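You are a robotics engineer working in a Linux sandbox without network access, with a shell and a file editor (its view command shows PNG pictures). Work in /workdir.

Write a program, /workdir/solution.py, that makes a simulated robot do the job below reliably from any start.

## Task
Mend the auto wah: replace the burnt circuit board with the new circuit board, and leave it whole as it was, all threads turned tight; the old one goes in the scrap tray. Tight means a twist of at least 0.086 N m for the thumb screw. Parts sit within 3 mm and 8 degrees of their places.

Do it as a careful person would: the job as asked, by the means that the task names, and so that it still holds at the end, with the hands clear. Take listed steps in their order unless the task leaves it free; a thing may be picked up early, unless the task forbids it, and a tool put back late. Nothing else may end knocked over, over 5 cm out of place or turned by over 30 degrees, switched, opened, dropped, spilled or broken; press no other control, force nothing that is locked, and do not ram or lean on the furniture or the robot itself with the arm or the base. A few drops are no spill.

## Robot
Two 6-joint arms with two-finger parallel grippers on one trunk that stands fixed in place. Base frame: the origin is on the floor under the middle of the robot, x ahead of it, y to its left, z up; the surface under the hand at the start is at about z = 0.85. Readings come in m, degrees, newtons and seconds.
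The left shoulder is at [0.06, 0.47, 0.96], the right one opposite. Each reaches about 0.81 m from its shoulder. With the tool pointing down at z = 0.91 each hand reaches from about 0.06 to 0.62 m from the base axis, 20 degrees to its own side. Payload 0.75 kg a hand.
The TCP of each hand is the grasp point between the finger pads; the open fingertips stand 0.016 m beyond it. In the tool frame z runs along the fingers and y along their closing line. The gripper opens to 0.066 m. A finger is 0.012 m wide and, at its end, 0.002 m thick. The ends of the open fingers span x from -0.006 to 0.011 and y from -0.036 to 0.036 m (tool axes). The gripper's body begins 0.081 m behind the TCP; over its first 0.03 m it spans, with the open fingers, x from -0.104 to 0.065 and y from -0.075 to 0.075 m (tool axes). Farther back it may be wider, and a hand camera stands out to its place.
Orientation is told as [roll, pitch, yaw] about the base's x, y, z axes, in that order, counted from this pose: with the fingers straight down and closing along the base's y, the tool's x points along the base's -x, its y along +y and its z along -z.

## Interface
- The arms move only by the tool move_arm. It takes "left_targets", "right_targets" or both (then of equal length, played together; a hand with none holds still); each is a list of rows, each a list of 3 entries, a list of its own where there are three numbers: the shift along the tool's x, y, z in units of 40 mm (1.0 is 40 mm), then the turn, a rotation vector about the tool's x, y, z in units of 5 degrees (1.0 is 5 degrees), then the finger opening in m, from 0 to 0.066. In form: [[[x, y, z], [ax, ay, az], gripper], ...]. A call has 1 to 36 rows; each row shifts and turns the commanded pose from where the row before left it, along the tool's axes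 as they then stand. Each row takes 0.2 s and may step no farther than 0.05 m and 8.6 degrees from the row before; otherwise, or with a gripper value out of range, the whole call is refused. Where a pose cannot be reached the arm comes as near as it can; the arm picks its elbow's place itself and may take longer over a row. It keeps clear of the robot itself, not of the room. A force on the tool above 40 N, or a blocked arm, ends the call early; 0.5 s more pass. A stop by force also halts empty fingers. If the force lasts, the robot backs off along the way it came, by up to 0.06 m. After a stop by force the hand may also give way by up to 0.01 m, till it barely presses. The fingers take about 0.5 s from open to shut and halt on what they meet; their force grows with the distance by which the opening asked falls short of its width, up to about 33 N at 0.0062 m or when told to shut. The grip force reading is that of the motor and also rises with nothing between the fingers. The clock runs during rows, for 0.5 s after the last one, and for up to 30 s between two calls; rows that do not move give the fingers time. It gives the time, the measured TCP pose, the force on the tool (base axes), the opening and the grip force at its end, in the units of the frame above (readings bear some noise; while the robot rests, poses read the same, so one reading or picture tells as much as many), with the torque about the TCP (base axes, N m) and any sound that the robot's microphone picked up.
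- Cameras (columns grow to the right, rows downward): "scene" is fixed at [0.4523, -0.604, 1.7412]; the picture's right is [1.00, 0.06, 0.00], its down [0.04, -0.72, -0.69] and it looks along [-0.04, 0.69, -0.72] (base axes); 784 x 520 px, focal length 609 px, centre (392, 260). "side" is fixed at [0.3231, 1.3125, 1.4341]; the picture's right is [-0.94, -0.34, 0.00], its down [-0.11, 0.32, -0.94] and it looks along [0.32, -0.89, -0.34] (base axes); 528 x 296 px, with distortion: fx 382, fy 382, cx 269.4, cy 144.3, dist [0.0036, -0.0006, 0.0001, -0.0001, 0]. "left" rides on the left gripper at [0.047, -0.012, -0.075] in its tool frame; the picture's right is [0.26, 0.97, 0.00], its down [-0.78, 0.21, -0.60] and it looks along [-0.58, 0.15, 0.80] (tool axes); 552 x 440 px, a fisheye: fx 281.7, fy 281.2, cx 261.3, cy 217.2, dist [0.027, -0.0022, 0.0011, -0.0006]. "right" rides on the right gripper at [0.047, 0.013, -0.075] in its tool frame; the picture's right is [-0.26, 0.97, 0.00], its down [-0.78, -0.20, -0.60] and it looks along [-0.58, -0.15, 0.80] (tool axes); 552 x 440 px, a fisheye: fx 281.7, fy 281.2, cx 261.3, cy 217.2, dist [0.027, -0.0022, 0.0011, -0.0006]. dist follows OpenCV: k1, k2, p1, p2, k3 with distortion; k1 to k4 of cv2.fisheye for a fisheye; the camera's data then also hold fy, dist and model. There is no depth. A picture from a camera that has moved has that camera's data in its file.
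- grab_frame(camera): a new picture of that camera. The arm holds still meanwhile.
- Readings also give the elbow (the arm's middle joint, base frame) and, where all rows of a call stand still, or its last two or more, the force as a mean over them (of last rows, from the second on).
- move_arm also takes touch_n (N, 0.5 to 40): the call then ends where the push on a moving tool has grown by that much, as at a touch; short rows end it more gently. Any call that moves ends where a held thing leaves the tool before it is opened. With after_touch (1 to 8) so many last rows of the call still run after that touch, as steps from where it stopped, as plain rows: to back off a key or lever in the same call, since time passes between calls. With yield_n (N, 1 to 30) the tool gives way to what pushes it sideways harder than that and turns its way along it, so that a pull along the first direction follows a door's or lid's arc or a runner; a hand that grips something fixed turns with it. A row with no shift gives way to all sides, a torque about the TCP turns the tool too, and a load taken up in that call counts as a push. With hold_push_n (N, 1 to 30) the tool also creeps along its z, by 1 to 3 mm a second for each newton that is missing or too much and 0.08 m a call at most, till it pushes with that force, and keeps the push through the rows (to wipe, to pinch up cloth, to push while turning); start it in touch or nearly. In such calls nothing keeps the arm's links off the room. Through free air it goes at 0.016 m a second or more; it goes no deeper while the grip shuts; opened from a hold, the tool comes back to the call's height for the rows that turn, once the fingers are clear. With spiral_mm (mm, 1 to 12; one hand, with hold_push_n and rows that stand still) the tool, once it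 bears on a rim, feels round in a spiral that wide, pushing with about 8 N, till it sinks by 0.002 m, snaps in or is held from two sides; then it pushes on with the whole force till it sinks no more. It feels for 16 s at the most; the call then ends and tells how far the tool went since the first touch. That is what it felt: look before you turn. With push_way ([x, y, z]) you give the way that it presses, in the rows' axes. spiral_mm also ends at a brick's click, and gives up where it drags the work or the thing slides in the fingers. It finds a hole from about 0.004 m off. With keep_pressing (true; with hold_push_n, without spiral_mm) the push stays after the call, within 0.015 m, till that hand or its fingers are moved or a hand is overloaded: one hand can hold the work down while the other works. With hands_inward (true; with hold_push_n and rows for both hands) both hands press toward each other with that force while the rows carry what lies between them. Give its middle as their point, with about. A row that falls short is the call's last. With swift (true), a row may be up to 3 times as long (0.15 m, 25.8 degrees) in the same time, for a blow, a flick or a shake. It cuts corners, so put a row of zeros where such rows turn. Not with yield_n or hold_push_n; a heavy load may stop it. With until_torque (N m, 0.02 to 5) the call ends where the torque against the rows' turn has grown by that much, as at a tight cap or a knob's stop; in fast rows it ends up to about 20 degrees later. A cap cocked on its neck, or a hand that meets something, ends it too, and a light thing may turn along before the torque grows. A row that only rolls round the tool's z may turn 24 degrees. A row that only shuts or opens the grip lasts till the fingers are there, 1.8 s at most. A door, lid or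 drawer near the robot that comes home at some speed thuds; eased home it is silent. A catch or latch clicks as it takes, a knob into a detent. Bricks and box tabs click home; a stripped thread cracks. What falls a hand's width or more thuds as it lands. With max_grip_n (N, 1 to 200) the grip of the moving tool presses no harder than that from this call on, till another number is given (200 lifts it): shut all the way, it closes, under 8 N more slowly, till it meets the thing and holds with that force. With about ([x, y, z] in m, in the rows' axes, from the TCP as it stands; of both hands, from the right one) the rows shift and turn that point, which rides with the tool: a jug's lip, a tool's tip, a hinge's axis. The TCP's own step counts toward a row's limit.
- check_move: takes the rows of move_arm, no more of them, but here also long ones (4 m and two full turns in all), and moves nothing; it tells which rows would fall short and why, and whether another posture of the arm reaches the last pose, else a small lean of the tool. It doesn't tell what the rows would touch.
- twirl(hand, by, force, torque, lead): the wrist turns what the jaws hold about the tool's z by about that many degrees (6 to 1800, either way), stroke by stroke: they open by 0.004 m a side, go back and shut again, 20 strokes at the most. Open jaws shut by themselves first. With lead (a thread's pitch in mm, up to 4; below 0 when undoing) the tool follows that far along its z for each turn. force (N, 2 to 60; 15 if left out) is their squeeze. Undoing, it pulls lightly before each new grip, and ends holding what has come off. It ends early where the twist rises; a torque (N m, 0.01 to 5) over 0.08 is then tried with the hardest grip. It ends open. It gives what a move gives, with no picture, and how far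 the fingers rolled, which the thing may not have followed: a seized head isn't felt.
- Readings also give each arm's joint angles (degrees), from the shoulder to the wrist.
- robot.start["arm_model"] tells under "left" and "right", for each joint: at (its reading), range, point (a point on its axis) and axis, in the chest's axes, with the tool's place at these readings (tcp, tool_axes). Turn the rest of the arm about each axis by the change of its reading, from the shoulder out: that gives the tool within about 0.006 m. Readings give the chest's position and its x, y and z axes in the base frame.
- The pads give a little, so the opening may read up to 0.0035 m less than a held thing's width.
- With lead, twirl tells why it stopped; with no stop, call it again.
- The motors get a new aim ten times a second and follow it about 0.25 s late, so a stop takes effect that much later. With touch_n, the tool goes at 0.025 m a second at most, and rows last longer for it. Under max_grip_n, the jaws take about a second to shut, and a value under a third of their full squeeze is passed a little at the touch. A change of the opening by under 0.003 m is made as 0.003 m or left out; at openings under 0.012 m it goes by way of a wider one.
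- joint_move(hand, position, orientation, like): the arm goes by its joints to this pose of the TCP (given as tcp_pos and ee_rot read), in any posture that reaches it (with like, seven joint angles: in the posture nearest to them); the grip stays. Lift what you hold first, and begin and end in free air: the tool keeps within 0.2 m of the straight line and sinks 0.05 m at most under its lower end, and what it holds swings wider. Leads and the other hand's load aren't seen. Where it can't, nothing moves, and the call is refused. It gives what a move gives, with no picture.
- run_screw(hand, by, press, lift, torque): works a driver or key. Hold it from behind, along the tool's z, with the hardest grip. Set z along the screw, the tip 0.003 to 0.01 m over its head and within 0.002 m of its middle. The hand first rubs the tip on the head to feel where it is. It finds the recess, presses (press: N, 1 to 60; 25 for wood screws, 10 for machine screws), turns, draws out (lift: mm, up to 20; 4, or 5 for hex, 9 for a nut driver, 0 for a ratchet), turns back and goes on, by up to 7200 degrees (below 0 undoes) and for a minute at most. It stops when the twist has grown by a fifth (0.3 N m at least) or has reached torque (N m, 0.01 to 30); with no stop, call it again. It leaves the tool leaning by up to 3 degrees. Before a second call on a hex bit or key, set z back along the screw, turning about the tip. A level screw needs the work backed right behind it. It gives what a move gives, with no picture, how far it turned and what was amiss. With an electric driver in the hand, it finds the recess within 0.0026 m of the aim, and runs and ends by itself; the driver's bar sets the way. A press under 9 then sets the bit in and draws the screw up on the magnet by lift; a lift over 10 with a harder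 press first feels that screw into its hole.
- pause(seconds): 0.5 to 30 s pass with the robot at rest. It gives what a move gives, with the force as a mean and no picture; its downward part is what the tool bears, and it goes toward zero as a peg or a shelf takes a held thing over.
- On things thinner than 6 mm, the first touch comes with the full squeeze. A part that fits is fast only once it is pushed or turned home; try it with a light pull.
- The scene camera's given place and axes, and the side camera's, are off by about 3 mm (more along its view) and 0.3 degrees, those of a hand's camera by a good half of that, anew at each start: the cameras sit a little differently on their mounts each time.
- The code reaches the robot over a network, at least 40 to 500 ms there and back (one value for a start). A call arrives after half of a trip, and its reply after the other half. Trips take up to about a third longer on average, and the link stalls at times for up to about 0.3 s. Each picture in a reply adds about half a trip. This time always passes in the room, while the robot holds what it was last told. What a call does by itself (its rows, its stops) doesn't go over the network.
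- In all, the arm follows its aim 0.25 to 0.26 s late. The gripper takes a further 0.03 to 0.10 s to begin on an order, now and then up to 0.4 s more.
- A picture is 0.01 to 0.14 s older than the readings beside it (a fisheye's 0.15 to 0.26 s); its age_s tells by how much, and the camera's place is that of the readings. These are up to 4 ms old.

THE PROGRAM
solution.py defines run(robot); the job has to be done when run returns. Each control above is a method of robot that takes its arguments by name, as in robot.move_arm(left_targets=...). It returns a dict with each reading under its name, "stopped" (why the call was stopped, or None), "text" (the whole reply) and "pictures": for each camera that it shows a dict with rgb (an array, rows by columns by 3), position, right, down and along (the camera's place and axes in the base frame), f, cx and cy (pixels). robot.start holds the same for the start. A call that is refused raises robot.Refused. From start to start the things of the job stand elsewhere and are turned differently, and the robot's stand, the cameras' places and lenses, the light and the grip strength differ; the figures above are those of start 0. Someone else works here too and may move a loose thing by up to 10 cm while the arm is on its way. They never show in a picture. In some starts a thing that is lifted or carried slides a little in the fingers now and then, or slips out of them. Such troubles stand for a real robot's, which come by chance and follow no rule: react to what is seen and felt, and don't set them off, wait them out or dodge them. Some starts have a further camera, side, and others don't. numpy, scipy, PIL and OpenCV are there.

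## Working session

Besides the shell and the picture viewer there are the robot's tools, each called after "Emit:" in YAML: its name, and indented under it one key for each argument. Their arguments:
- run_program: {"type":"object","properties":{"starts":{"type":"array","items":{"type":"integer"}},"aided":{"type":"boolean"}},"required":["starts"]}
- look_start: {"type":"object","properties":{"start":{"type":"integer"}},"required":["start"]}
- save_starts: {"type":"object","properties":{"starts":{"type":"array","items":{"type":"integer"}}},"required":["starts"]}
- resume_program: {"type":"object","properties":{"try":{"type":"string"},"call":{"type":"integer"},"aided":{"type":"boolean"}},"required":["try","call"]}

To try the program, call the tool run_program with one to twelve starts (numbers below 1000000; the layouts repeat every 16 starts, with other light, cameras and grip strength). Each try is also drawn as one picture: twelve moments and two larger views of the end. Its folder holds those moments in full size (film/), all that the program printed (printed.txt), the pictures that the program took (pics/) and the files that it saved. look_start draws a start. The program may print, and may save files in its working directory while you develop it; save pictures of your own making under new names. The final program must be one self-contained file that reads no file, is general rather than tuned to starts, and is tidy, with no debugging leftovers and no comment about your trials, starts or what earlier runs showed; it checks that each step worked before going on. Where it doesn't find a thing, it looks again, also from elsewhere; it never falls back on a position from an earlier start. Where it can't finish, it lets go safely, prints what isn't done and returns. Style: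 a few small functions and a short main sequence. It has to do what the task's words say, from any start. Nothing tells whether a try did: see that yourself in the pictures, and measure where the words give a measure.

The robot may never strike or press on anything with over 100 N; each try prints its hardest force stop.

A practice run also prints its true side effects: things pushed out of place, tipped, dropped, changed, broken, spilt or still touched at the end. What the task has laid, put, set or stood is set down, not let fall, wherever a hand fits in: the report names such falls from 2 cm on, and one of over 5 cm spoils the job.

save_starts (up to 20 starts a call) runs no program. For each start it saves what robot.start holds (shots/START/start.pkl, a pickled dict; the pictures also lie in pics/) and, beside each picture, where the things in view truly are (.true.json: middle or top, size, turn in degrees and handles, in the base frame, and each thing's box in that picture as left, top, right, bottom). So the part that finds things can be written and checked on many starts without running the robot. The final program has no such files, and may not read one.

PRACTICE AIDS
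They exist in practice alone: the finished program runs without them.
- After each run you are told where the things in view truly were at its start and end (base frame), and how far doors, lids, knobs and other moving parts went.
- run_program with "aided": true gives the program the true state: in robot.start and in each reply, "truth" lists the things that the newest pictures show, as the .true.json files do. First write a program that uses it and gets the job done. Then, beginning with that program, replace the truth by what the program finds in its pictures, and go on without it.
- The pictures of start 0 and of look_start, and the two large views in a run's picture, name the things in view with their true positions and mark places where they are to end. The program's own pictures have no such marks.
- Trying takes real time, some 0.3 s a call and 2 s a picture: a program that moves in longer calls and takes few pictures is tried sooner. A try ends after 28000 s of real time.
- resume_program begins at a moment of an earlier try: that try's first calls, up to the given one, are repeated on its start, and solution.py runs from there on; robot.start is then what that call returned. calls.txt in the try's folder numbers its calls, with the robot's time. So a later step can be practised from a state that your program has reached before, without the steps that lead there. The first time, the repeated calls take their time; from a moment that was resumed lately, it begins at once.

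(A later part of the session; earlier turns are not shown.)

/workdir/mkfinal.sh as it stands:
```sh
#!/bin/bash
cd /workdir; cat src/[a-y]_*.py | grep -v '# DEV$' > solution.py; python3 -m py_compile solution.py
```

```bash
cd /workdir && cat src/e_bench.py; cat dev/sum.sh; ls runs | tail -30
```

```text
# ---------------------------------------------------------------- what is where

LYING = spread(15, 0, 0, 10)
ASKEW = spread(0, 2, 4, 0)
SEATED = spread(0.7, 0, 0, 0.7)
HELD = spread(1, 1, 1.5, 2)
UNSURE = spread(3, 3, 4, 4)
THREADED = spread(0.1, 2, 0, 0)
IN_HOLE = spread(0.5, 3, 0, 0)
FIRST_GUESSES = [(0, 0, z * MM, x * DEG, y * DEG, 0) for z in (0, 4, -4) for x in (0, 4, -4) for y in (0, 4, -4)]
PERCHES = np.array([0, 12, 35, 58]) * MM    # heights over the table at which a fallen thing may rest


class Seat:
    """The poses that a thing may take on another, and the heights over them at which it can get caught."""

    def __init__(self, on, frames, gates, leeway=2.0, slide=0.0, doubt=UNSURE):
        self.on, self.frames, self.gates, self.leeway = on, np.array(frames), np.array(gates) * MM, leeway * MM
        self.doubt = doubt                  # how unsure a thing's pose is when it has been let go there
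        self.slide = slide * MM             # how far a thing may slide home by itself, if the fingers can't follow

    def fits(self, thing, slide=0.0):
        steps = np.array([step_to(thing.world(), frame) for frame in self.on.world() @ self.frames])
        return (abs(steps) < self.leeway * np.array([1, 1, 0.8, 26, 26, 30]) + (0, 0, slide, 0, 0, 0)).all(1).any()

    def holds(self, thing):
        return thing.on is self.on and self.fits(thing)


class Bench:
    """The hands and the things, as far as they are known."""

    def __init__(self, robot):
        self.robot = robot
        self.hands = [Hand(robot, "left"), Hand(robot, "right")]
        self.case, self.plate, self.tray, self.battery = make_case(), make_plate(), make_tray(), make_battery()
        self.old, self.new = make_board("burnt board", "any"), make_board("new board", "yellow")
        self.old.twin, self.new.twin = self.new, self.old
        self.screws = [make_screw(), make_screw()]
        self.screws[0].twin, self.screws[1].twin = self.screws[::-1]
        self.rack = make_rack()
        self.things = [self.case, self.plate, self.tray, self.battery, self.old, self.new, *self.screws, self.rack]
        self.rack.on, self.rack.frame = self.case, RACK_PLACE
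        self.plate.on, self.plate.frame = self.case, np.eye(4)
        for screw, seat, hole in zip(self.screws, SCREW_SEATS, RACK_SEATS):
            screw.on, screw.frame, screw.home = self.plate, seat, Seat(self.rack, [hole], [13], leeway=4, slide=4)

    def known(self):
        return [thing for thing in self.things if thing.frame is not None and thing.root().frame is not None]

    def load(self, hand):
        return next((thing for thing in self.things if thing.on is hand), None)

    def context(self, thing):
        """What to look at in order to place a thing, and how unsure each is."""
        if thing is self.case and self.plate.on is not None:
            return {self.plate: FIXED} if self.plate.on is thing else {}
        if thing is self.rack:
            return {thing: spread(1.5, 0, 0, 1), **self.context(self.case)}
        if thing in self.screws and thing.on is self.plate:
            return {thing: THREADED, self.plate: FIXED}
        if thing.on is None or thing is self.plate:
            return {thing: FIXED if thing.frame[2, 2] > np.cos(DEG) else ASKEW}
        return {thing: SEATED, **self.context(thing.on)}

    def check_load(self, hand, picture):
        """Fit the pose of what the hand holds; it may have slid or swung in the fingers."""
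        thing, fits = self.load(hand), []
        held, as_before = thing.frame, np.clip(0.95 * thing.match, thing.enough, 0.8)
        swings = (0, 10, -10, 20, -20, 30, -30) if thing.turns_show else (0,)
        for swing, doubt, search in ((0, HELD, 0), *((swing, UNSURE, 24) for swing in swings)):
            thing.frame = FOCUS @ pose(turn=spin((0, swing * DEG, 0))) @ inv(FOCUS) @ thing.passed
            frame = track(picture, hand, hand.mount, {hand: FIXED, thing: doubt}, self.known(), search)[thing]
            fits.append((thing.match, frame))
            if thing.match > as_before:
                break
        good = 0.95 * max(match for match, _ in fits)
        thing.match, frame = next(fit for fit in fits if fit[0] >= good)
        thing.frame = frame if thing.seen else held
        if (abs(step_to(thing.frame, thing.passed)) > 2 * HELD).any():
            thing.passed = thing.frame
        debug_print("   load", _show(thing), [round(float(m), 2) for m, _ in fits])  # DEV

    def look(self, hand, spreads, search=0):
        """Correct the poses of the hand, its load and the things by a picture; tells whether the first was seen."""
        picture = hand.picture()
        debug_shot(hand, picture, spreads, search)  # DEV
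        if self.load(hand):
            self.check_load(hand, picture)
        if not spreads:
            return True

        def fit(error, doubt):
            hand.error = error
            poses = track(picture, hand, hand.mount, {hand: doubt, **spreads}, self.known(), search)
            return next(iter(spreads)).match, step_to(poses[hand], hand.read), poses

        if not hand.anchor.any():           # a hand's first look: its readings may be off by much
            _, hand.error, _ = max((fit(guess, UNSURE) for guess in FIRST_GUESSES), key=lambda found: found[0])
        _, error, poses = fit(hand.error, spread(3, 2, 0.5, 2) if search else spread(1.5, 1.5, 0.25, 0.5))
        for thing in [thing for thing in spreads if thing.seen]:
            hand.error = error
            if thing.root() is self.case or not hand.anchor.any():
                hand.anchor = hand.error
            while thing:
                thing.frame, thing = poses.get(thing, thing.frame), thing.on
        debug_look(hand, spreads)  # DEV
        return next(iter(spreads)).seen

    def use(self, hand):
        for other in self.hands:
            if other is not hand:
                other.park()

    def views(self, near, hand):
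        """Pictures of a place with their cameras' poses: the scene camera's first, unless a hand is there already."""
        offsets = [(0, 0), (-0.06, 0.08), (-0.06, -0.08), (0.04, 0.16), (0.04, -0.16)]
        for offset in offsets + [None] if hand else [None] + offsets:
            if offset is None:
                picture = Picture(self.robot.grab_frame(camera="scene")["pictures"]["scene"])
                yield picture, picture.frame
            else:
                view = upright((*near[:2, 3] + offset - (0.04, 0), TABLE + 0.2), 0)
                eye = min(self.hands, key=lambda h: norm(h.arm(view)) - 0.1 * (h is hand))
                self.use(eye)
                eye.fly(view)
                picture = eye.picture()
                debug_shot(eye, picture, {}, 0)  # DEV
                yield picture, eye.tool @ eye.mount

    def find(self, thing, near, span, hand=None):
        """Search for a thing round a place, from one view after another."""
        others = [other for other in self.known() if other is not thing and other.root() is not thing]
        face = make_lid() if thing is self.case is self.plate.on else thing
        near = flat(*near[:2, 3], RIM if thing is self.case else TABLE + thing.base, yaw_of(near))
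        for picture, camera in self.views(near, hand):
            heights = PERCHES if hand and thing.grip and picture.fisheye is not None else (0,)
            if search_for(picture, camera, face, near, span, others, heights):
                thing.on, thing.frame = None, face.frame
                return
        raise Trouble(f"the {face.name} was not found")

    def free_spots(self, thing):
        """Poses on the mat where the thing has room, and a cost for each."""
        centre = self.case.world()[:3, 3]
        xs, ys = (centre[k] + np.arange(*MAT[:, k], 15 * MM) for k in (0, 1))
        spots = np.array([flat(0, 0, TABLE + thing.base, yaw * DEG) for yaw in range(0, 360, 30)])
        spots = np.repeat(spots[None], len(xs) * len(ys), 0)
        spots[..., :2, 3] = np.stack(np.meshgrid(xs, ys), -1).reshape(-1, 1, 2)
        spots = spots.reshape(-1, 4, 4)
        grid = np.stack(np.meshgrid(*np.linspace(-thing.size / 2, thing.size / 2, 6).T, [0], [1]), -1).reshape(-1, 4)
        points = (spots @ grid.T).transpose(0, 2, 1)[..., :3]
        inside = np.minimum(points[..., :2] - centre[:2] - MAT[0], centre[:2] + MAT[1] - points[..., :2])
        room = inside.min((1, 2)) + 0.01
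        for other in self.known():
            if other.on is None and other is not thing:
                outside = abs(carry(inv(other.frame), points)[..., :2]) - other.size / 2
                room = np.minimum(room, outside.max(2).min(1))
        costs = 2 * norm(spots[:, :2, 3] - centre[:2], axis=1) + 20 * np.maximum(0.03 - room, 0)
        costs += 0.1 * abs(wrap(azimuth(spots[:, :3, 0]) - yaw_of(thing.world())))
        return spots[room > 0.01], costs[room > 0.01]

    def place_for(self, hand, thing):
        """The best seat, if any, and pose at which to set aside what the hand holds."""
        if thing.home:
            return thing.home, thing.home.frames[0]
        spots, costs = self.free_spots(thing)
        return None, spots[np.argmin(costs + np.minimum(hand.strain(spots @ inv(thing.frame)), 9))]

    def plan(self, thing, seat):
        """The hand, its grip, and the goal: on the seat, or on the mat if there is none or no hand gets there."""
        def strains(frames):
            return np.array([hand.strain(frames[:, None] @ thing.grip.tools) for hand in self.hands])

        spots, costs = self.free_spots(thing)
        goals, ends = [(None, spot) for spot in spots], strains(spots)
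        if seat:
            finals = strains(seat.on.world() @ seat.frames)
            onward = (ends + thing.grip.costs + finals.min(1, keepdims=True)).min((0, 2))
            costs = costs + np.minimum(onward, 9) + (np.inf if thing.home else 2)
            if thing.home or norm(step_to(thing.world(), seat.on.world())[:2]) > 0.09:
                goals += [(seat, frame) for frame in seat.frames]
                ends, costs = np.hstack([ends, finals]), np.r_[costs, np.zeros(len(seat.frames))]
        total = strains(thing.world()[None]) + thing.grip.costs + ends + costs[:, None]
        hand, goal, grip = np.unravel_index(np.argmin(total), total.shape)
        if np.isinf(total.min()):
            raise Trouble(f"no hand can move the {thing.name}")
        debug_plan(self, thing, hand, grip, goals[goal], total.min())  # DEV
        return self.hands[hand], thing.grip.tools[grip], *goals[goal]
#!/bin/bash
# sum.sh NNN : short account of a batch
for d in /workdir/runs/$1_*; do echo "--- $(basename $d)"
awk '/STEP/{s=$3" "$4" "$5" "$6" "$7; gsub(/the /,"",s); sub(/ #.*/,"",s)} /TROUBLE|CAUGHT/{x=$0; sub(/^ */,"",x); gsub(/  */," ",x); sub(/; the commanded pose is now the measured one/,"",x); print "   " s ": " substr(x,1,150)}' $d/log.txt | head -${2:-12}
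grep -E "STEP (undo|tighten)|turned" $d/log.txt | awk '/STEP/{printf " | "; next} {if ($4=="by") printf "%s ", ($5>=329?".":$5); else printf "%s ", $3}'; echo
done
035_start87
035_start88
035_start89
035_start90
035_start91
035_start92
035_start93
035_start94
035_start95
036_start11
036_start13
036_start14
036_start3
036_start6
036_start9
037_start100
037_start101
037_start102
037_start103
037_start104
037_start105
037_start106
037_start109
037_start96
037_start97
037_start98
037_start99
038_start106
039_start106
040_start106
```

```bash
cd /workdir && for b in 035 037; do bash dev/sum.sh $b 3; done | cut -c1-220
```

```text
--- 035_start84
   put battery back: !!! TROUBLE the battery has shifted #578 t=686
   put battery back: !!! TROUBLE the battery was not where it had been #595 t=707
 | 0.2 0.3 1.5 1.4 2.4 3.2 3.9 4.2  | -1.2 0.2 0.3 0.6 1.5 1.7 2.8 2.9 3.4 3.1  | . . . . . . 211 7 14  | . . . . . . 213 12 6 
--- 035_start85
   fit new board: CAUGHT new board [0. 0.] [ 0.2 1.8 23.5 1.3 -0.5 0.4]
   fit new board: CAUGHT new board [0. 0.] [ 0.2 0.3 23.6 0.7 -0.5 0.3]
   put battery back: CAUGHT battery [0. 0.] [ 0.5 -0.8 4.7 -0.9 -0.8 0. ]
 | -0.5 0.3 1.0 1.7 2.4 3.0 3.7 3.5  | -0.7 0.0 1.1 1.9 1.9 2.9 3.3 3.2 4.0  | . . . . . . 213 4 6  | . . . . . . 216 4 4 
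--- 035_start86
 | -0.3 0.4 1.0 1.7 2.3 3.0 3.6 4.3  | -0.7 0.0 0.7 1.3 2.1 2.7 3.5 4.3  | . . . . . . 215 9 4  | . . . . . . 217 15 18 
--- 035_start87
 | -0.3 0.3 1.0 1.6 2.5 3.1 3.7 4.1  | -1.3 -0.2 0.5 1.1 1.7 2.3 2.8 3.3 3.1  | . . . . . . 215 19 5  | . . . . . . 212 13 4 
--- 035_start88
 | -0.3 0.7 1.2 1.8 2.3 3.2 3.8 3.8  | -0.4 -0.2 0.4 1.2 1.7 3.0 3.6 3.5 3.1  | . . . . . . 218 5 6  | . . . . . . 224 4 8 
--- 035_start89
 | 0.1 0.6 1.6 2.2 3.2 3.8 4.2 4.9  | -1.6 -0.4 -0.3 0.9 0.6 1.5 2.8 2.7 2.0 2.2  | . . . . . . 205 16 6  | . . . . . . 219 6 15 
--- 035_start90
   fit new board: CAUGHT new board [0. 0.] [ 1.6 1.6 7.2 -0.2 -1.2 0.1]
   put battery back: !!! TROUBLE the battery has shifted #606 t=836
   put battery back: !!! TROUBLE the battery was not where it had been #625 t=861
 | -0.2 0.5 1.2 1.7 2.5 3.2 3.8 4.6  | -0.8 0.2 0.5 0.9 1.5 2.2 2.8 3.3 2.8  | . . . . . . 218 5 5  | . . . . . . 243 5 5 
--- 035_start91
 | -0.3 0.4 1.2 1.9 2.4 3.2 3.9 3.8  | -0.6 0.1 0.9 1.3 1.9 2.6 3.0 3.1 3.0  | . . . . . . 212 5 11  | . . . . . . 212 10 13 
--- 035_start92
 | -0.3 0.7 1.5 1.9 2.6 3.3 3.9 3.7  | -1.1 0.2 0.3 0.3 0.9 1.9 2.5 3.0 3.2 3.6  | . . . . . . 213 18 20  | . . . . . . 220 6 6 
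--- 035_start93
 | -0.0 0.5 1.3 1.9 2.5 3.3 4.0 4.3  | -0.7 -0.1 0.8 1.3 2.0 2.8 3.2 4.2  | . . . . . . 213 8 5  | . . . . . . 218 16 19 
--- 035_start94
   put burnt board in: !!! TROUBLE the burnt board has shifted #1072 t=1332
   put burnt board in: !!! TROUBLE the burnt board was not where it had been #1094 t=1375
   put burnt board in: CAUGHT burnt board [0. 0.] [ 1. 0.9 11.8 0. -0.8 -0.1]
 | -0.2 0.5 1.2 1.9 2.7 3.4 4.2 4.4  | -1.0 -0.5 0.2 1.1 1.0 1.8 2.8 2.9 4.1 3.7  | . . . . . . 213 15 15  | . . . . . . 215 7 5 
--- 035_start95
   fit new board: !!! TROUBLE the new board has shifted #505 t=597
   fit new board: !!! TROUBLE the new board was not where it had been #523 t=622
 | -0.6 0.3 1.1 1.6 2.4 3.1 3.8 4.8  | -0.6 0.2 0.8 0.5 1.1 1.8 2.7 3.1 3.5 2.8  | . . . . . . 227 7 5  | . . . . . . 273 6 6 
--- 037_start100
   put burnt board in: CAUGHT burnt board [0. 0.] [ 0.9 -0.1 10.7 -0.6 0.3 0.2]
   put burnt board in: CAUGHT burnt board [0. 0.] [ 0.9 1.2 12.9 0.8 -0.8 -0.2]
 | -0.2 0.5 1.1 1.8 2.5 3.1 3.8 3.7  | -1.2 -0.1 0.4 0.6 1.7 1.7 3.0 3.5 2.7 2.7  | . . . . . . 218 20 5  | . . . . . . 213 11 5 
--- 037_start101
   fit new board: CAUGHT new board [0. 0.] [ 0.6 0.2 7.3 0.5 -0.5 0. ]
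 | -0.3 0.1 1.0 1.6 2.3 3.0 3.7 4.1  | -0.8 -0.2 0.3 1.3 2.0 2.4 3.2 3.5  | . . . . . . 212 7 7  | . . . . . . 259 7 7 
--- 037_start102
   fit new board: !!! TROUBLE the right hand was stopped: stopped in row 7 (right hand): the held thing left the tool #521 t=631
 | -0.5 0.1 0.8 1.6 2.3 3.0 3.6 3.4  | -0.8 -0.1 0.8 1.2 2.0 2.8 3.4 4.0 3.1  | . . . . . . 197 48 8 6  | . . . . . . 216 23 4 
--- 037_start103
 | -0.1 0.5 1.1 1.8 2.6 3.4 4.0 4.8  | -0.3 0.1 0.8 1.6 2.4 2.9 3.2 4.0  | . . . . . . 215 5 7  | . . . . . . 221 5 14 
--- 037_start104
 | 0.2 0.9 1.8 2.2 2.5 3.2 4.1 3.7  | -1.9 -0.2 0.3 1.4 2.2 2.6 3.5 3.1  | . . . . . . 213 60 9 12  | . . . . . . 54 170 7 21 
--- 037_start105
 | -0.1 0.8 1.2 2.2 3.0 3.3 4.3 4.9  | -1.0 -0.6 -0.3 0.2 0.4 1.3 1.9 2.5 3.4 2.1 3.3  | . . . . . . 214 5 30  | . . . . . . 211 20 5 
--- 037_start106
   put first screw in: !!! TROUBLE the thumb screw was not where it had been #109 t=168
   put first screw in: !!! TROUBLE the fingers don't get down to the thumb screw #208 t=256
   put first screw in: !!! TROUBLE the fingers don't get down to the thumb screw #238 t=283
 | -0.2 0.4 1.0 1.7 2.3 3.1 3.7 3.8 
--- 037_start109
   put battery back: CAUGHT battery [0. 0.] [-0.3 0.9 5.3 -0.1 -3.8 0.4]
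 | -0.4 0.4 1.1 1.8 2.4 3.2 3.8 4.3  | -1.0 -0.3 0.5 1.2 1.8 2.5 3.1 3.3 3.8  | . . . . . . 207 5 21  | . . . . . . 212 5 13 
--- 037_start96
 | -0.3 0.4 1.1 1.8 2.4 3.5 3.9 4.1  | -1.5 -0.1 0.5 0.5 1.6 2.4 2.8 3.5 2.6  | . . . . . . 233 11 10  | . . . . . . 133 66 14 5 
--- 037_start97
 | -0.1 0.9 1.4 1.7 2.3 3.2 3.8 3.9  | -0.3 0.2 0.6 1.3 1.6 2.2 3.3 3.2 4.2  | . . . . . . 209 8 40 16 5  | . . . 65 . 254 . 222 4 5 
--- 037_start98
   put burnt board in: !!! TROUBLE the left hand was stopped: stopped in row 1 (left hand): the held thing left the tool #1035 t=1567
 | -0.3 0.2 1.0 1.8 2.5 3.1 3.7 4.0  | -0.3 0.2 1.0 1.6 2.3 3.0 3.6 3.4  | . . . . . . 209 21 5  | . . . . . . 213 14 4 
--- 037_start99
 | -0.2 0.6 1.2 1.8 2.3 3.0 3.6 4.8  | -1.1 -0.4 0.1 0.9 1.5 2.4 3.2 3.6 2.9  | . . . . . . 213 21 10  | . . . . . . 212 5 7 
```

```bash
cd /workdir && ./mkfinal.sh && wc -l solution.py && awk 'length>120' solution.py | wc -l && grep -n -i -E "debug|DEV|truth|open\(|pickle|start [0-9]|trial" solution.py; python3 -m pyflakes solution.py 2>&1 | head; cp solution.py dev/final_v2.py; md5sum solution.py
```

```text
1182 solution.py
0
282:    def world(self, trial=()):
283:        """Its pose in the base frame; trial may hold other poses for it and for its carriers."""
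284:        frame = trial[self] if self in trial else self.frame
285:        return frame if self.on is None else self.on.world(trial) @ frame
362:        trial = {t: t.frame @ nudged(np.eye(4), steps[6 * k:6 * k + 6]) for k, t in enumerate(spreads)}
363:        return trial, holder.world(trial) @ mount, steps[-1]
366:        trial, camera, bloom = state(x)
367:        to_camera = {thing: inv(camera) @ thing.world(trial) for thing in things}
376:        trial, camera, _ = state(x)
377:        frames = {thing: thing.world(trial) for thing in (*things, *others)}
562:    def world(self, trial=()):
563:        return trial[self] if self in trial else self.tool
python3.13: No module named pyflakes
5208e5cdea3a7742097a773938b6a2ed  solution.py
```

```bash
cd /workdir && grep -n "\btrial\b" src/*.py | wc -l && grep -n "\bassumed\b" src/*.py | wc -l && sed -i 's/\btrial\b/assumed/g' src/*.py && ./mkfinal.sh && awk 'length>120' solution.py | wc -l && grep -n "assumed" solution.py && cp solution.py dev/final_v2.py && md5sum solution.py
```

```text
12
0
0
282:    def world(self, assumed=()):
283:        """Its pose in the base frame; assumed may hold other poses for it and for its carriers."""
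284:        frame = assumed[self] if self in assumed else self.frame
285:        return frame if self.on is None else self.on.world(assumed) @ frame
362:        assumed = {t: t.frame @ nudged(np.eye(4), steps[6 * k:6 * k + 6]) for k, t in enumerate(spreads)}
363:        return assumed, holder.world(assumed) @ mount, steps[-1]
366:        assumed, camera, bloom = state(x)
367:        to_camera = {thing: inv(camera) @ thing.world(assumed) for thing in things}
376:        assumed, camera, _ = state(x)
377:        frames = {thing: thing.world(assumed) for thing in (*things, *others)}
562:    def world(self, assumed=()):
563:        return assumed[self] if self in assumed else self.tool
0e7e27137843506ab6e927996e3daa8c  solution.py
```

Emit:
run_program:
  starts: [110,111,112,113,114,115,116,117,118,119,120,121]
  aided: false

```text
start 110: the program ran to its end; ended at 1369 s after 1134 calls; force stops 0; side effects: none; picture: runs/041_start110/film.png
truly, at the start (base frame, m): new circuit board middle [0.348, -0.027, 0.859], turned 30.0 degrees; back plate middle [0.41, 0.12, 0.912], turned -90.0 degrees; thumb screw middle [0.41, 0.171, 0.91], turned -90.0 degrees; thumb screw middle [0.41, 0.069, 0.91], turned -90.0 degrees; wah scrap top [0.51, -0.081, 0.854], turned -120.0 degrees; wah pedal case middle [0.41, 0.12, 0.883], turned -90.0 degrees; scrap tray middle [0.51, -0.081, 0.864], turned -120.0 degrees; nine-volt battery middle [0.635, -0.015, 0.874], turned -117.0 degrees; test button middle [0.664, 0.212, 0.887], slid to -0.0 (shut 0.0, open 0.004); nine-volt battery middle [0.65, 0.08, 0.874], turned -98.0 degrees; battery tester middle [0.68, 0.19, 0.865], turned -90.0 degrees
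truly, at the end (base frame, m): new circuit board middle [0.41, 0.12, 0.893], turned -91.0 degrees; back plate middle [0.41, 0.12, 0.912], turned -90.0 degrees; thumb screw middle [0.41, 0.171, 0.91], turned -18.0 degrees; thumb screw middle [0.41, 0.069, 0.91], turned -33.0 degrees; burnt circuit board middle [0.51, -0.081, 0.863], turned 45.0 degrees; wah scrap top [0.51, -0.081, 0.854], turned -120.0 degrees; wah pedal case middle [0.41, 0.12, 0.883], turned -90.0 degrees; guitar pick middle [0.596, 0.427, 0.851], turned 21.0 degrees; guitar pick middle [0.612, 0.48, 0.851], turned -16.0 degrees; tip tinner tin lid middle [0.64, 0.38, 0.865], turned -90.0 degrees; tip tinner tin middle [0.64, 0.38, 0.857], turned -90.0 degrees; old tone pot middle [0.674, 0.47, 0.875], turned -90.0 degrees; soldering jig middle [0.68, 0.5, 0.865], turned -90.0 degrees; jack socket middle [0.676, 0.53, 0.883], turned -90.0 degrees
truly, parts that move: test button slides from 0 (shut) to 4 (open) mm: -0 at the start, -0 to -0 on the way, -0 at the end
The auto wah is mended.

start 111: the program ran to its end; ended at 1373 s after 1031 calls; force stops 0; side effects: none; picture: runs/041_start111/film.png
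truly, at the start (base frame, m): new circuit board middle [0.342, -0.089, 0.859], turned -95.0 degrees; back plate middle [0.41, 0.07, 0.912], turned -90.0 degrees; thumb screw middle [0.41, 0.121, 0.91], turned -90.0 degrees; thumb screw middle [0.41, 0.019, 0.91], turned -90.0 degrees; wah scrap top [0.465, -0.144, 0.854], turned -86.0 degrees; wah pedal case middle [0.41, 0.07, 0.883], turned -90.0 degrees; scrap tray middle [0.465, -0.144, 0.864], turned -86.0 degrees; test button middle [0.664, 0.162, 0.887], slid to -0.0 (shut 0.0, open 0.004); guitar pick middle [0.596, 0.377, 0.851], turned 21.0 degrees; tip tinner tin lid middle [0.64, 0.33, 0.865], turned -90.0 degrees; nine-volt battery middle [0.635, -0.065, 0.874], turned -117.0 degrees; tip tinner tin middle [0.64, 0.33, 0.857], turned -90.0 degrees; nine-volt battery middle [0.65, 0.03, 0.874], turned -98.0 degrees; battery tester middle [0.68, 0.14, 0.865], turned -90.0 degrees
truly, at the end (base frame, m): new circuit board middle [0.41, 0.07, 0.893], turned -90.0 degrees; back plate middle [0.409, 0.07, 0.912], turned -90.0 degrees; thumb screw middle [0.409, 0.121, 0.91], turned -20.0 degrees; thumb screw middle [0.41, 0.019, 0.91], turned -134.0 degrees; burnt circuit board middle [0.464, -0.141, 0.863], turned -84.0 degrees; wah scrap top [0.465, -0.144, 0.854], turned -86.0 degrees; guitar pick middle [0.596, 0.377, 0.851], turned 21.0 degrees; guitar pick middle [0.612, 0.43, 0.851], turned -16.0 degrees; scrap tray middle [0.465, -0.144, 0.864], turned -86.0 degrees; wah pedal case middle [0.41, 0.07, 0.883], turned -90.0 degrees; tip tinner tin lid middle [0.64, 0.33, 0.865], turned -90.0 degrees; tip tinner tin middle [0.64, 0.33, 0.857], turned -90.0 degrees; old tone pot middle [0.674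, 0.42, 0.875], turned -90.0 degrees; jack socket middle [0.676, 0.48, 0.883], turned -90.0 degrees; soldering jig middle [0.68, 0.45, 0.865], turned -90.0 degrees
truly, parts that move: test button slides from 0 (shut) to 4 (open) mm: -0 at the start, -0 to -0 on the way, -0 at the end
The auto wah is mended.

start 112: the program ran to its end; ended at 1531 s after 1071 calls; force stops 0; side effects: none; picture: runs/041_start112/film.png
truly, at the start (base frame, m): new circuit board middle [0.299, -0.129, 0.859], turned 97.0 degrees; back plate middle [0.36, 0.07, 0.912], turned -90.0 degrees; thumb screw middle [0.36, 0.121, 0.91], turned -90.0 degrees; thumb screw middle [0.36, 0.019, 0.91], turned -90.0 degrees; wah scrap top [0.459, -0.117, 0.854], turned -89.0 degrees; wah pedal case middle [0.36, 0.07, 0.883], turned -90.0 degrees; scrap tray middle [0.459, -0.117, 0.864], turned -89.0 degrees; test button middle [0.614, 0.162, 0.887], slid to -0.0 (shut 0.0, open 0.004); nine-volt battery middle [0.585, -0.065, 0.874], turned -117.0 degrees; nine-volt battery middle [0.6, 0.03, 0.874], turned -98.0 degrees; battery tester middle [0.63, 0.14, 0.865], turned -90.0 degrees; tip tinner tin lid middle [0.59, 0.33, 0.865], turned -90.0 degrees
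truly, at the end (base frame, m): new circuit board middle [0.359, 0.07, 0.893], turned -90.0 degrees; back plate middle [0.36, 0.07, 0.912], turned -90.0 degrees; thumb screw middle [0.36, 0.121, 0.91], turned -4.0 degrees; thumb screw middle [0.359, 0.019, 0.91], turned -22.0 degrees; burnt circuit board middle [0.459, -0.115, 0.863], turned -88.0 degrees; wah scrap top [0.459, -0.116, 0.854], turned -89.0 degrees; guitar pick middle [0.546, 0.377, 0.851], turned 21.0 degrees; guitar pick middle [0.562, 0.43, 0.851], turned -16.0 degrees; tip tinner tin lid middle [0.59, 0.33, 0.865], turned -90.0 degrees; tip tinner tin middle [0.59, 0.33, 0.857], turned -90.0 degrees; old tone pot middle [0.624, 0.42, 0.875], turned -90.0 degrees; jack socket middle [0.626, 0.48, 0.883], turned -90.0 degrees; soldering jig middle [0.63, 0.45, 0.865], turned -90.0 degrees; wah pedal case middle [0.359, 0.07, 0.883], turned -90.0 degrees; scrap tray middle [0.459, -0.116, 0.864], turned -89.0 degrees; desoldering wick middle [0.669, 0.299, 0.854], turned -75.0 degrees
truly, parts that move: test button slides from 0 (shut) to 4 (open) mm: -0 at the start, -0 to -0 on the way, -0 at the end
The auto wah is mended.

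start 113: the program ran to its end; ended at 1435 s after 1153 calls; force stops 0; side effects: none; picture: runs/041_start113/film.png
truly, at the start (base frame, m): new circuit board middle [0.356, -0.087, 0.859], turned -4.0 degrees; back plate middle [0.41, 0.12, 0.912], turned -90.0 degrees; thumb screw middle [0.41, 0.171, 0.91], turned -90.0 degrees; thumb screw middle [0.41, 0.069, 0.91], turned -90.0 degrees; wah scrap top [0.502, -0.07, 0.854], turned -92.0 degrees; wah pedal case middle [0.41, 0.12, 0.883], turned -90.0 degrees; scrap tray middle [0.502, -0.07, 0.864], turned -92.0 degrees; nine-volt battery middle [0.635, -0.015, 0.874], turned -117.0 degrees; test button middle [0.664, 0.212, 0.887], slid to -0.0 (shut 0.0, open 0.004); nine-volt battery middle [0.65, 0.08, 0.874], turned -98.0 degrees
truly, at the end (base frame, m): new circuit board middle [0.41, 0.12, 0.893], turned -89.0 degrees; back plate middle [0.41, 0.12, 0.912], turned -90.0 degrees; thumb screw middle [0.409, 0.171, 0.91], turned -9.0 degrees; thumb screw middle [0.41, 0.069, 0.91], turned -63.0 degrees; burnt circuit board middle [0.502, -0.07, 0.863], turned 73.0 degrees; wah scrap top [0.502, -0.07, 0.854], turned -92.0 degrees; wah pedal case middle [0.41, 0.12, 0.883], turned -90.0 degrees; guitar pick middle [0.596, 0.427, 0.851], turned 21.0 degrees; guitar pick middle [0.612, 0.48, 0.851], turned -16.0 degrees; tip tinner tin lid middle [0.64, 0.38, 0.865], turned -90.0 degrees; tip tinner tin middle [0.64, 0.38, 0.857], turned -90.0 degrees; old tone pot middle [0.674, 0.47, 0.875], turned -90.0 degrees; soldering jig middle [0.68, 0.5, 0.865], turned -90.0 degrees; jack socket middle [0.677, 0.53, 0.883], turned -90.0 degrees
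truly, parts that move: test button slides from 0 (shut) to 4 (open) mm: -0 at the start, -0 to -0 on the way, -0 at the end
Setback: the burnt board has shifted.
Setback: the burnt board was not where it had been.
The auto wah is mended.

start 114: the program ran to its end; ended at 1457 s after 1187 calls; force stops 0; side effects: none; picture: runs/041_start114/film.png
truly, at the start (base frame, m): new circuit board middle [0.304, -0.069, 0.859], turned 29.0 degrees; back plate middle [0.36, 0.12, 0.912], turned -90.0 degrees; thumb screw middle [0.36, 0.171, 0.91], turned -90.0 degrees; thumb screw middle [0.36, 0.069, 0.91], turned -90.0 degrees; wah scrap top [0.453, -0.093, 0.854], turned -86.0 degrees; wah pedal case middle [0.36, 0.12, 0.883], turned -90.0 degrees; scrap tray middle [0.453, -0.093, 0.864], turned -86.0 degrees; test button middle [0.614, 0.212, 0.887], slid to -0.0 (shut 0.0, open 0.004); tip tinner tin lid middle [0.59, 0.38, 0.865], turned -90.0 degrees; battery tester middle [0.63, 0.19, 0.865], turned -90.0 degrees; nine-volt battery middle [0.6, 0.08, 0.874], turned -98.0 degrees; guitar pick middle [0.546, 0.427, 0.851], turned 21.0 degrees; tip tinner tin middle [0.59, 0.38, 0.857], turned -90.0 degrees; nine-volt battery middle [0.585, -0.015, 0.874], turned -117.0 degrees; guitar pick middle [0.562, 0.48, 0.851], turned -16.0 degrees; nine-volt battery middle [0.645, 0.045, 0.874], turned -56.0 degrees
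truly, at the end (base frame, m): new circuit board middle [0.359, 0.121, 0.893], turned -90.0 degrees; back plate middle [0.36, 0.121, 0.912], turned -90.0 degrees; thumb screw middle [0.359, 0.172, 0.91], turned -22.0 degrees; thumb screw middle [0.359, 0.07, 0.91], turned -5.0 degrees; burnt circuit board middle [0.453, -0.093, 0.863], turned 3.0 degrees; wah scrap top [0.453, -0.093, 0.854], turned -86.0 degrees; guitar pick middle [0.546, 0.427, 0.851], turned 21.0 degrees; guitar pick middle [0.562, 0.48, 0.851], turned -16.0 degrees; wah pedal case middle [0.359, 0.121, 0.883], turned -90.0 degrees; tip tinner tin lid middle [0.59, 0.38, 0.865], turned -90.0 degrees; tip tinner tin middle [0.59, 0.38, 0.857], turned -90.0 degrees; old tone pot middle [0.624, 0.47, 0.875], turned -90.0 degrees; soldering jig middle [0.63, 0.5, 0.865], turned -90.0 degrees; jack socket middle [0.626, 0.53, 0.883], turned -90.0 degrees; scrap tray middle [0.453, -0.093, 0.864], turned -86.0 degrees; test button middle [0.614, 0.212, 0.887], slid to -0.0 (shut 0.0, open 0.004)
truly, parts that move: test button slides from 0 (shut) to 4 (open) mm: -0 at the start, -0 to -0 on the way, -0 at the end
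Setback: the left hand was stopped: stopped in row 5 (left hand): the held thing left the tool; the commanded pose is now the measured one.
Setback: the burnt board has shifted.
Setback: the burnt board was not where it had been.
The auto wah is mended.

start 115: the program ran to its end; ended at 1300 s after 994 calls; force stops 0; side effects: none; picture: runs/041_start115/film.png
truly, at the start (base frame, m): new circuit board middle [0.289, -0.105, 0.859], turned -79.0 degrees; back plate middle [0.36, 0.07, 0.912], turned -90.0 degrees; thumb screw middle [0.36, 0.121, 0.91], turned -90.0 degrees; thumb screw middle [0.36, 0.019, 0.91], turned -90.0 degrees; wah scrap top [0.434, -0.112, 0.854], turned -72.0 degrees; wah pedal case middle [0.36, 0.07, 0.883], turned -90.0 degrees; scrap tray middle [0.434, -0.112, 0.864], turned -72.0 degrees; nine-volt battery middle [0.585, -0.065, 0.874], turned -117.0 degrees; test button middle [0.614, 0.162, 0.887], slid to -0.0 (shut 0.0, open 0.004); nine-volt battery middle [0.6, 0.03, 0.874], turned -98.0 degrees; tip tinner tin lid middle [0.59, 0.33, 0.865], turned -90.0 degrees; guitar pick middle [0.546, 0.377, 0.851], turned 21.0 degrees; battery tester middle [0.63, 0.14, 0.865], turned -90.0 degrees; tip tinner tin middle [0.59, 0.33, 0.857], turned -90.0 degrees; nine-volt battery middle [0.645, -0.005, 0.874], turned -56.0 degrees; spare pickup middle [0.619, -0.168, 0.859], turned -70.0 degrees
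truly, at the end (base frame, m): new circuit board middle [0.359, 0.07, 0.893], turned -90.0 degrees; back plate middle [0.36, 0.071, 0.912], turned -90.0 degrees; thumb screw middle [0.359, 0.121, 0.91], turned 4.0 degrees; thumb screw middle [0.36, 0.019, 0.91], turned -49.0 degrees; burnt circuit board middle [0.435, -0.107, 0.863], turned -73.0 degrees; wah scrap top [0.434, -0.112, 0.854], turned -72.0 degrees; guitar pick middle [0.546, 0.377, 0.851], turned 21.0 degrees; guitar pick middle [0.562, 0.43, 0.851], turned -16.0 degrees; tip tinner tin lid middle [0.59, 0.33, 0.865], turned -90.0 degrees; tip tinner tin middle [0.59, 0.33, 0.857], turned -90.0 degrees; old tone pot middle [0.624, 0.42, 0.875], turned -90.0 degrees; jack socket middle [0.627, 0.48, 0.883], turned -90.0 degrees; soldering jig middle [0.63, 0.45, 0.865], turned -90.0 degrees; wah pedal case middle [0.36, 0.07, 0.883], turned -90.0 degrees; scrap tray middle [0.434, -0.112, 0.864], turned -72.0 degrees; desoldering wick middle [0.669, 0.298, 0.854], turned -75.0 degrees
truly, parts that move: test button slides from 0 (shut) to 4 (open) mm: -0 at the start, -0 to -0 on the way, -0 at the end
The auto wah is mended.

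start 116: the program ran to its end; ended at 1303 s after 1085 calls; force stops 0; side effects: none; picture: runs/041_start116/film.png
truly, at the start (base frame, m): new circuit board middle [0.355, -0.049, 0.859], turned -111.0 degrees; back plate middle [0.41, 0.12, 0.912], turned -90.0 degrees; thumb screw middle [0.41, 0.171, 0.91], turned -90.0 degrees; thumb screw middle [0.41, 0.069, 0.91], turned -90.0 degrees; wah scrap top [0.5, -0.072, 0.854], turned -81.0 degrees; wah pedal case middle [0.41, 0.12, 0.883], turned -90.0 degrees; scrap tray middle [0.5, -0.072, 0.864], turned -81.0 degrees; test button middle [0.664, 0.212, 0.887], slid to -0.0 (shut 0.0, open 0.004); nine-volt battery middle [0.65, 0.08, 0.874], turned -98.0 degrees; nine-volt battery middle [0.635, -0.015, 0.874], turned -117.0 degrees; battery tester middle [0.68, 0.19, 0.865], turned -90.0 degrees; tip tinner tin lid middle [0.64, 0.38, 0.865], turned -90.0 degrees
truly, at the end (base frame, m): new circuit board middle [0.41, 0.12, 0.893], turned -90.0 degrees; back plate middle [0.409, 0.12, 0.912], turned -90.0 degrees; thumb screw middle [0.409, 0.171, 0.91], turned -9.0 degrees; thumb screw middle [0.41, 0.069, 0.91], turned -38.0 degrees; burnt circuit board middle [0.502, -0.069, 0.863], turned 9.0 degrees; wah scrap top [0.5, -0.071, 0.854], turned -81.0 degrees; wah pedal case middle [0.41, 0.12, 0.883], turned -90.0 degrees; guitar pick middle [0.596, 0.427, 0.851], turned 21.0 degrees; guitar pick middle [0.612, 0.48, 0.851], turned -16.0 degrees; tip tinner tin lid middle [0.64, 0.38, 0.865], turned -90.0 degrees; tip tinner tin middle [0.64, 0.38, 0.857], turned -90.0 degrees; old tone pot middle [0.674, 0.47, 0.875], turned -90.0 degrees; soldering jig middle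 [0.68, 0.5, 0.865], turned -90.0 degrees; jack socket middle [0.677, 0.53, 0.883], turned -90.0 degrees
truly, parts that move: test button slides from 0 (shut) to 4 (open) mm: -0 at the start, -0 to -0 on the way, -0 at the end
The auto wah is mended.

start 117: the program ran to its end; ended at 1295 s after 1001 calls; force stops 0; side effects: none; picture: runs/041_start117/film.png
truly, at the start (base frame, m): new circuit board middle [0.354, -0.148, 0.859], turned 75.0 degrees; back plate middle [0.41, 0.02, 0.912], turned -90.0 degrees; thumb screw middle [0.41, 0.071, 0.91], turned -90.0 degrees; thumb screw middle [0.41, -0.031, 0.91], turned -90.0 degrees; wah scrap top [0.506, -0.189, 0.854], turned -81.0 degrees; wah pedal case middle [0.41, 0.02, 0.883], turned -90.0 degrees; scrap tray middle [0.506, -0.189, 0.864], turned -81.0 degrees; nine-volt battery middle [0.635, -0.115, 0.874], turned -117.0 degrees; nine-volt battery middle [0.65, -0.02, 0.874], turned -98.0 degrees; test button middle [0.664, 0.112, 0.887], slid to -0.0 (shut 0.0, open 0.004)
truly, at the end (base frame, m): new circuit board middle [0.41, 0.02, 0.893], turned -89.0 degrees; back plate middle [0.41, 0.02, 0.912], turned -90.0 degrees; thumb screw middle [0.409, 0.071, 0.91], turned -13.0 degrees; thumb screw middle [0.41, -0.031, 0.91], turned -52.0 degrees; burnt circuit board middle [0.506, -0.187, 0.863], turned -81.0 degrees; wah scrap top [0.507, -0.188, 0.854], turned -81.0 degrees; scrap tray middle [0.507, -0.188, 0.864], turned -81.0 degrees; guitar pick middle [0.596, 0.327, 0.851], turned 21.0 degrees; guitar pick middle [0.612, 0.38, 0.851], turned -16.0 degrees; tip tinner tin lid middle [0.64, 0.28, 0.865], turned -90.0 degrees; tip tinner tin middle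 [0.64, 0.28, 0.857], turned -90.0 degrees; old tone pot middle [0.674, 0.37, 0.875], turned -90.0 degrees; jack socket middle [0.676, 0.43, 0.883], turned -90.0 degrees; soldering jig middle [0.68, 0.4, 0.865], turned -90.0 degrees
truly, parts that move: test button slides from 0 (shut) to 4 (open) mm: -0 at the start, -0 to -0 on the way, -0 at the end
The auto wah is mended.

start 118: the program ran to its end; ended at 1408 s after 1009 calls; force stops 0; side effects: none; picture: runs/041_start118/film.png
truly, at the start (base frame, m): new circuit board middle [0.285, -0.26, 0.859], turned 69.0 degrees; back plate middle [0.36, -0.03, 0.912], turned -90.0 degrees; thumb screw middle [0.36, 0.021, 0.91], turned -90.0 degrees; thumb screw middle [0.36, -0.081, 0.91], turned -90.0 degrees; wah scrap top [0.455, -0.208, 0.854], turned -90.0 degrees; wah pedal case middle [0.36, -0.03, 0.883], turned -90.0 degrees; scrap tray middle [0.455, -0.208, 0.864], turned -90.0 degrees; test button middle [0.614, 0.062, 0.887], slid to -0.0 (shut 0.0, open 0.004); nine-volt battery middle [0.6, -0.07, 0.874], turned -98.0 degrees; battery tester middle [0.63, 0.04, 0.865], turned -90.0 degrees; nine-volt battery middle [0.585, -0.165, 0.874], turned -117.0 degrees; tip tinner tin lid middle [0.59, 0.23, 0.865], turned -90.0 degrees; guitar pick middle [0.546, 0.277, 0.851], turned 21.0 degrees; tip tinner tin middle [0.59, 0.23, 0.857], turned -90.0 degrees; nine-volt battery middle [0.645, -0.105, 0.874], turned -56.0 degrees
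truly, at the end (base frame, m): new circuit board middle [0.36, -0.031, 0.893], turned -90.0 degrees; back plate middle [0.36, -0.03, 0.912], turned -90.0 degrees; thumb screw middle [0.359, 0.021, 0.91], turned 0.0 degrees; thumb screw middle [0.36, -0.081, 0.91], turned -28.0 degrees; burnt circuit board middle [0.457, -0.207, 0.863], turned -90.0 degrees; wah scrap top [0.455, -0.208, 0.854], turned -90.0 degrees; scrap tray middle [0.455, -0.208, 0.864], turned -90.0 degrees; guitar pick middle [0.562, 0.33, 0.851], turned -16.0 degrees; guitar pick middle [0.546, 0.277, 0.851], turned 21.0 degrees; jack socket middle [0.626, 0.38, 0.883], turned -90.0 degrees; old tone pot middle [0.624, 0.32, 0.875], turned -90.0 degrees; soldering jig middle [0.63, 0.35, 0.865], turned -90.0 degrees; tip tinner tin lid middle [0.59, 0.23, 0.865], turned -90.0 degrees; tip tinner tin middle [0.59, 0.23, 0.857], turned -90.0 degrees; spare pickup middle [0.619, -0.268, 0.859], turned -70.0 degrees; nine-volt battery middle [0.585, -0.165, 0.874], turned -117.0 degrees
truly, parts that move: test button slides from 0 (shut) to 4 (open) mm: -0 at the start, -0 to -0 on the way, -0 at the end
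Setback: the right hand was stopped: stopped in row 11 (right hand): the held thing left the tool; the commanded pose is now the measured one.
The auto wah is mended.

start 119: the program ran to its end; ended at 1266 s after 1016 calls; force stops 0; side effects: none; picture: runs/041_start119/film.png
truly, at the start (base frame, m): new circuit board middle [0.296, -0.168, 0.859], turned -158.0 degrees; back plate middle [0.36, 0.07, 0.912], turned -90.0 degrees; thumb screw middle [0.36, 0.121, 0.91], turned -90.0 degrees; thumb screw middle [0.36, 0.019, 0.91], turned -90.0 degrees; wah scrap top [0.443, -0.131, 0.854], turned -88.0 degrees; wah pedal case middle [0.36, 0.07, 0.883], turned -90.0 degrees; scrap tray middle [0.443, -0.131, 0.864], turned -88.0 degrees; nine-volt battery middle [0.585, -0.065, 0.874], turned -117.0 degrees; nine-volt battery middle [0.6, 0.03, 0.874], turned -98.0 degrees; test button middle [0.614, 0.162, 0.887], slid to -0.0 (shut 0.0, open 0.004); battery tester middle [0.63, 0.14, 0.865], turned -90.0 degrees; nine-volt battery middle [0.645, -0.005, 0.874], turned -56.0 degrees
truly, at the end (base frame, m): new circuit board middle [0.36, 0.07, 0.893], turned -89.0 degrees; back plate middle [0.36, 0.07, 0.912], turned -89.0 degrees; thumb screw middle [0.359, 0.121, 0.91], turned -9.0 degrees; thumb screw middle [0.361, 0.019, 0.91], turned -44.0 degrees; burnt circuit board middle [0.44, -0.127, 0.863], turned -88.0 degrees; wah scrap top [0.443, -0.13, 0.854], turned -88.0 degrees; guitar pick middle [0.546, 0.377, 0.851], turned 21.0 degrees; guitar pick middle [0.562, 0.43, 0.851], turned -16.0 degrees; tip tinner tin lid middle [0.59, 0.33, 0.865], turned -90.0 degrees; tip tinner tin middle [0.59, 0.33, 0.857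], turned -90.0 degrees; scrap tray middle [0.443, -0.13, 0.864], turned -88.0 degrees; old tone pot middle [0.624, 0.42, 0.875], turned -90.0 degrees; jack socket middle [0.626, 0.48, 0.883], turned -90.0 degrees; wah pedal case middle [0.36, 0.07, 0.883], turned -89.0 degrees; soldering jig middle [0.63, 0.45, 0.865], turned -90.0 degrees; desoldering wick middle [0.669, 0.299, 0.854], turned -75.0 degrees
truly, parts that move: test button slides from 0 (shut) to 4 (open) mm: -0 at the start, -0 to -0 on the way, -0 at the end
The auto wah is mended.

start 120: the program ran to its end; ended at 1373 s after 1051 calls; force stops 0; side effects: none; picture: runs/041_start120/film.png
truly, at the start (base frame, m): new circuit board middle [0.28, -0.083, 0.859], turned -85.0 degrees; back plate middle [0.36, 0.12, 0.912], turned -90.0 degrees; thumb screw middle [0.36, 0.171, 0.91], turned -90.0 degrees; thumb screw middle [0.36, 0.069, 0.91], turned -90.0 degrees; wah scrap top [0.432, -0.071, 0.854], turned -102.0 degrees; wah pedal case middle [0.36, 0.12, 0.883], turned -90.0 degrees; scrap tray middle [0.432, -0.071, 0.864], turned -102.0 degrees; test button middle [0.614, 0.212, 0.887], slid to -0.0 (shut 0.0, open 0.004); tip tinner tin lid middle [0.59, 0.38, 0.865], turned -90.0 degrees; guitar pick middle [0.546, 0.427, 0.851], turned 21.0 degrees; tip tinner tin middle [0.59, 0.38, 0.857], turned -90.0 degrees; nine-volt battery middle [0.585, -0.015, 0.874], turned -117.0 degrees; battery tester middle [0.63, 0.19, 0.865], turned -90.0 degrees; nine-volt battery middle [0.6, 0.08, 0.874], turned -98.0 degrees; guitar pick middle [0.562, 0.48, 0.851], turned -16.0 degrees; desoldering wick middle [0.669, 0.349, 0.854], turned -75.0 degrees
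truly, at the end (base frame, m): new circuit board middle [0.359, 0.12, 0.893], turned -90.0 degrees; back plate middle [0.36, 0.121, 0.912], turned -90.0 degrees; thumb screw middle [0.359, 0.171, 0.91], turned -7.0 degrees; thumb screw middle [0.36, 0.069, 0.91], turned -64.0 degrees; burnt circuit board middle [0.433, -0.073, 0.863], turned -86.0 degrees; wah scrap top [0.432, -0.071, 0.854], turned -102.0 degrees; guitar pick middle [0.546, 0.427, 0.851], turned 21.0 degrees; guitar pick middle [0.562, 0.48, 0.851], turned -16.0 degrees; wah pedal case middle [0.36, 0.12, 0.883], turned -90.0 degrees; tip tinner tin lid middle [0.59, 0.38, 0.865], turned -90.0 degrees; tip tinner tin middle [0.59, 0.38, 0.857], turned -90.0 degrees; old tone pot middle [0.624, 0.47, 0.875], turned -90.0 degrees; soldering jig middle [0.63, 0.5, 0.865], turned -90.0 degrees; jack socket middle [0.626, 0.53, 0.883], turned -90.0 degrees; test button middle [0.614, 0.212, 0.887], slid to -0.0 (shut 0.0, open 0.004); desoldering wick middle [0.669, 0.349, 0.854], turned -75.0 degrees
truly, parts that move: test button slides from 0 (shut) to 4 (open) mm: -0 at the start, -0 to -0 on the way, -0 at the end
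The auto wah is mended.

start 121: the program ran to its end; ended at 1558 s after 1040 calls; force stops 0; side effects: none; picture: runs/041_start121/film.png
truly, at the start (base frame, m): new circuit board middle [0.284, -0.008, 0.859], turned -92.0 degrees; back plate middle [0.36, 0.17, 0.912], turned -90.0 degrees; thumb screw middle [0.36, 0.221, 0.91], turned -90.0 degrees; thumb screw middle [0.36, 0.119, 0.91], turned -90.0 degrees; wah scrap top [0.422, -0.024, 0.854], turned -95.0 degrees; scrap tray middle [0.422, -0.024, 0.864], turned -95.0 degrees; wah pedal case middle [0.36, 0.17, 0.883], turned -90.0 degrees; nine-volt battery middle [0.585, 0.035, 0.874], turned -117.0 degrees; test button middle [0.614, 0.262, 0.887], slid to -0.0 (shut 0.0, open 0.004); tip tinner tin lid middle [0.59, 0.43, 0.865], turned -90.0 degrees; guitar pick middle [0.546, 0.477, 0.851], turned 21.0 degrees; tip tinner tin middle [0.59, 0.43, 0.857], turned -90.0 degrees; nine-volt battery middle [0.6, 0.13, 0.874], turned -98.0 degrees; spare pickup middle [0.619, -0.068, 0.859], turned -70.0 degrees; battery tester middle [0.63, 0.24, 0.865], turned -90.0 degrees; nine-volt battery middle [0.645, 0.095, 0.874], turned -56.0 degrees
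truly, at the end (base frame, m): new circuit board middle [0.359, 0.171, 0.893], turned -90.0 degrees; back plate middle [0.36, 0.171, 0.912], turned -90.0 degrees; thumb screw middle [0.36, 0.221, 0.91], turned -11.0 degrees; thumb screw middle [0.359, 0.119, 0.91], turned -47.0 degrees; burnt circuit board middle [0.426, -0.027, 0.863], turned -79.0 degrees; wah scrap top [0.422, -0.025, 0.854], turned -95.0 degrees; wah pedal case middle [0.36, 0.17, 0.883], turned -90.0 degrees; guitar pick middle [0.546, 0.477, 0.851], turned 21.0 degrees; tip tinner tin lid middle [0.59, 0.43, 0.865], turned -90.0 degrees; tip tinner tin middle [0.59, 0.43, 0.857], turned -90.0 degrees; guitar pick middle [0.562, 0.53, 0.851], turned -16.0 degrees; test button middle [0.614, 0.262, 0.887], slid to -0.0 (shut 0.0, open 0.004); old tone pot middle [0.624, 0.52, 0.875], turned -90.0 degrees; soldering jig middle [0.63, 0.55, 0.865], turned -90.0 degrees; jack socket middle [0.627, 0.58, 0.883], turned -90.0 degrees; battery tester middle [0.63, 0.24, 0.865], turned -90.0 degrees
truly, parts that move: test button slides from 0 (shut) to 4 (open) mm: -0 at the start, -0 to -0 on the way, -0 at the end
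The auto wah is mended.
```

```bash
cd /workdir && ls runs/041_start114 runs/041_start114/film && ls runs/041_start114/pics | wc -l && ls runs/041_start114/pics | tail -5 && tail -12 runs/041_start114/calls.txt | cut -c1-250
```

```text
runs/041_start114:
calls.txt
film
film.png
pics
printed.txt
solution.py

runs/041_start114/film:
00_0s.png
01_34s.png
02_79s.png
03_131s.png
04_203s.png
05_322s.png
06_516s.png
07_638s.png
08_790s.png
09_973s.png
10_1203s.png
11_1457s.png
320
976_left.png
980_left.json
980_left.png
992_left.json
992_left.png
1176 1439.3 s move_arm
1177 1440.1 s move_arm
1178 1441.2 s pause
1179 1441.3 s grab_frame
1180 1443.1 s move_arm
1181 1445.2 s move_arm
1182 1446.5 s move_arm
1183 1447.6 s pause
1184 1447.7 s grab_frame
1185 1449.4 s move_arm
1186 1451.0 s move_arm
1187 1457.3 s move_arm
```

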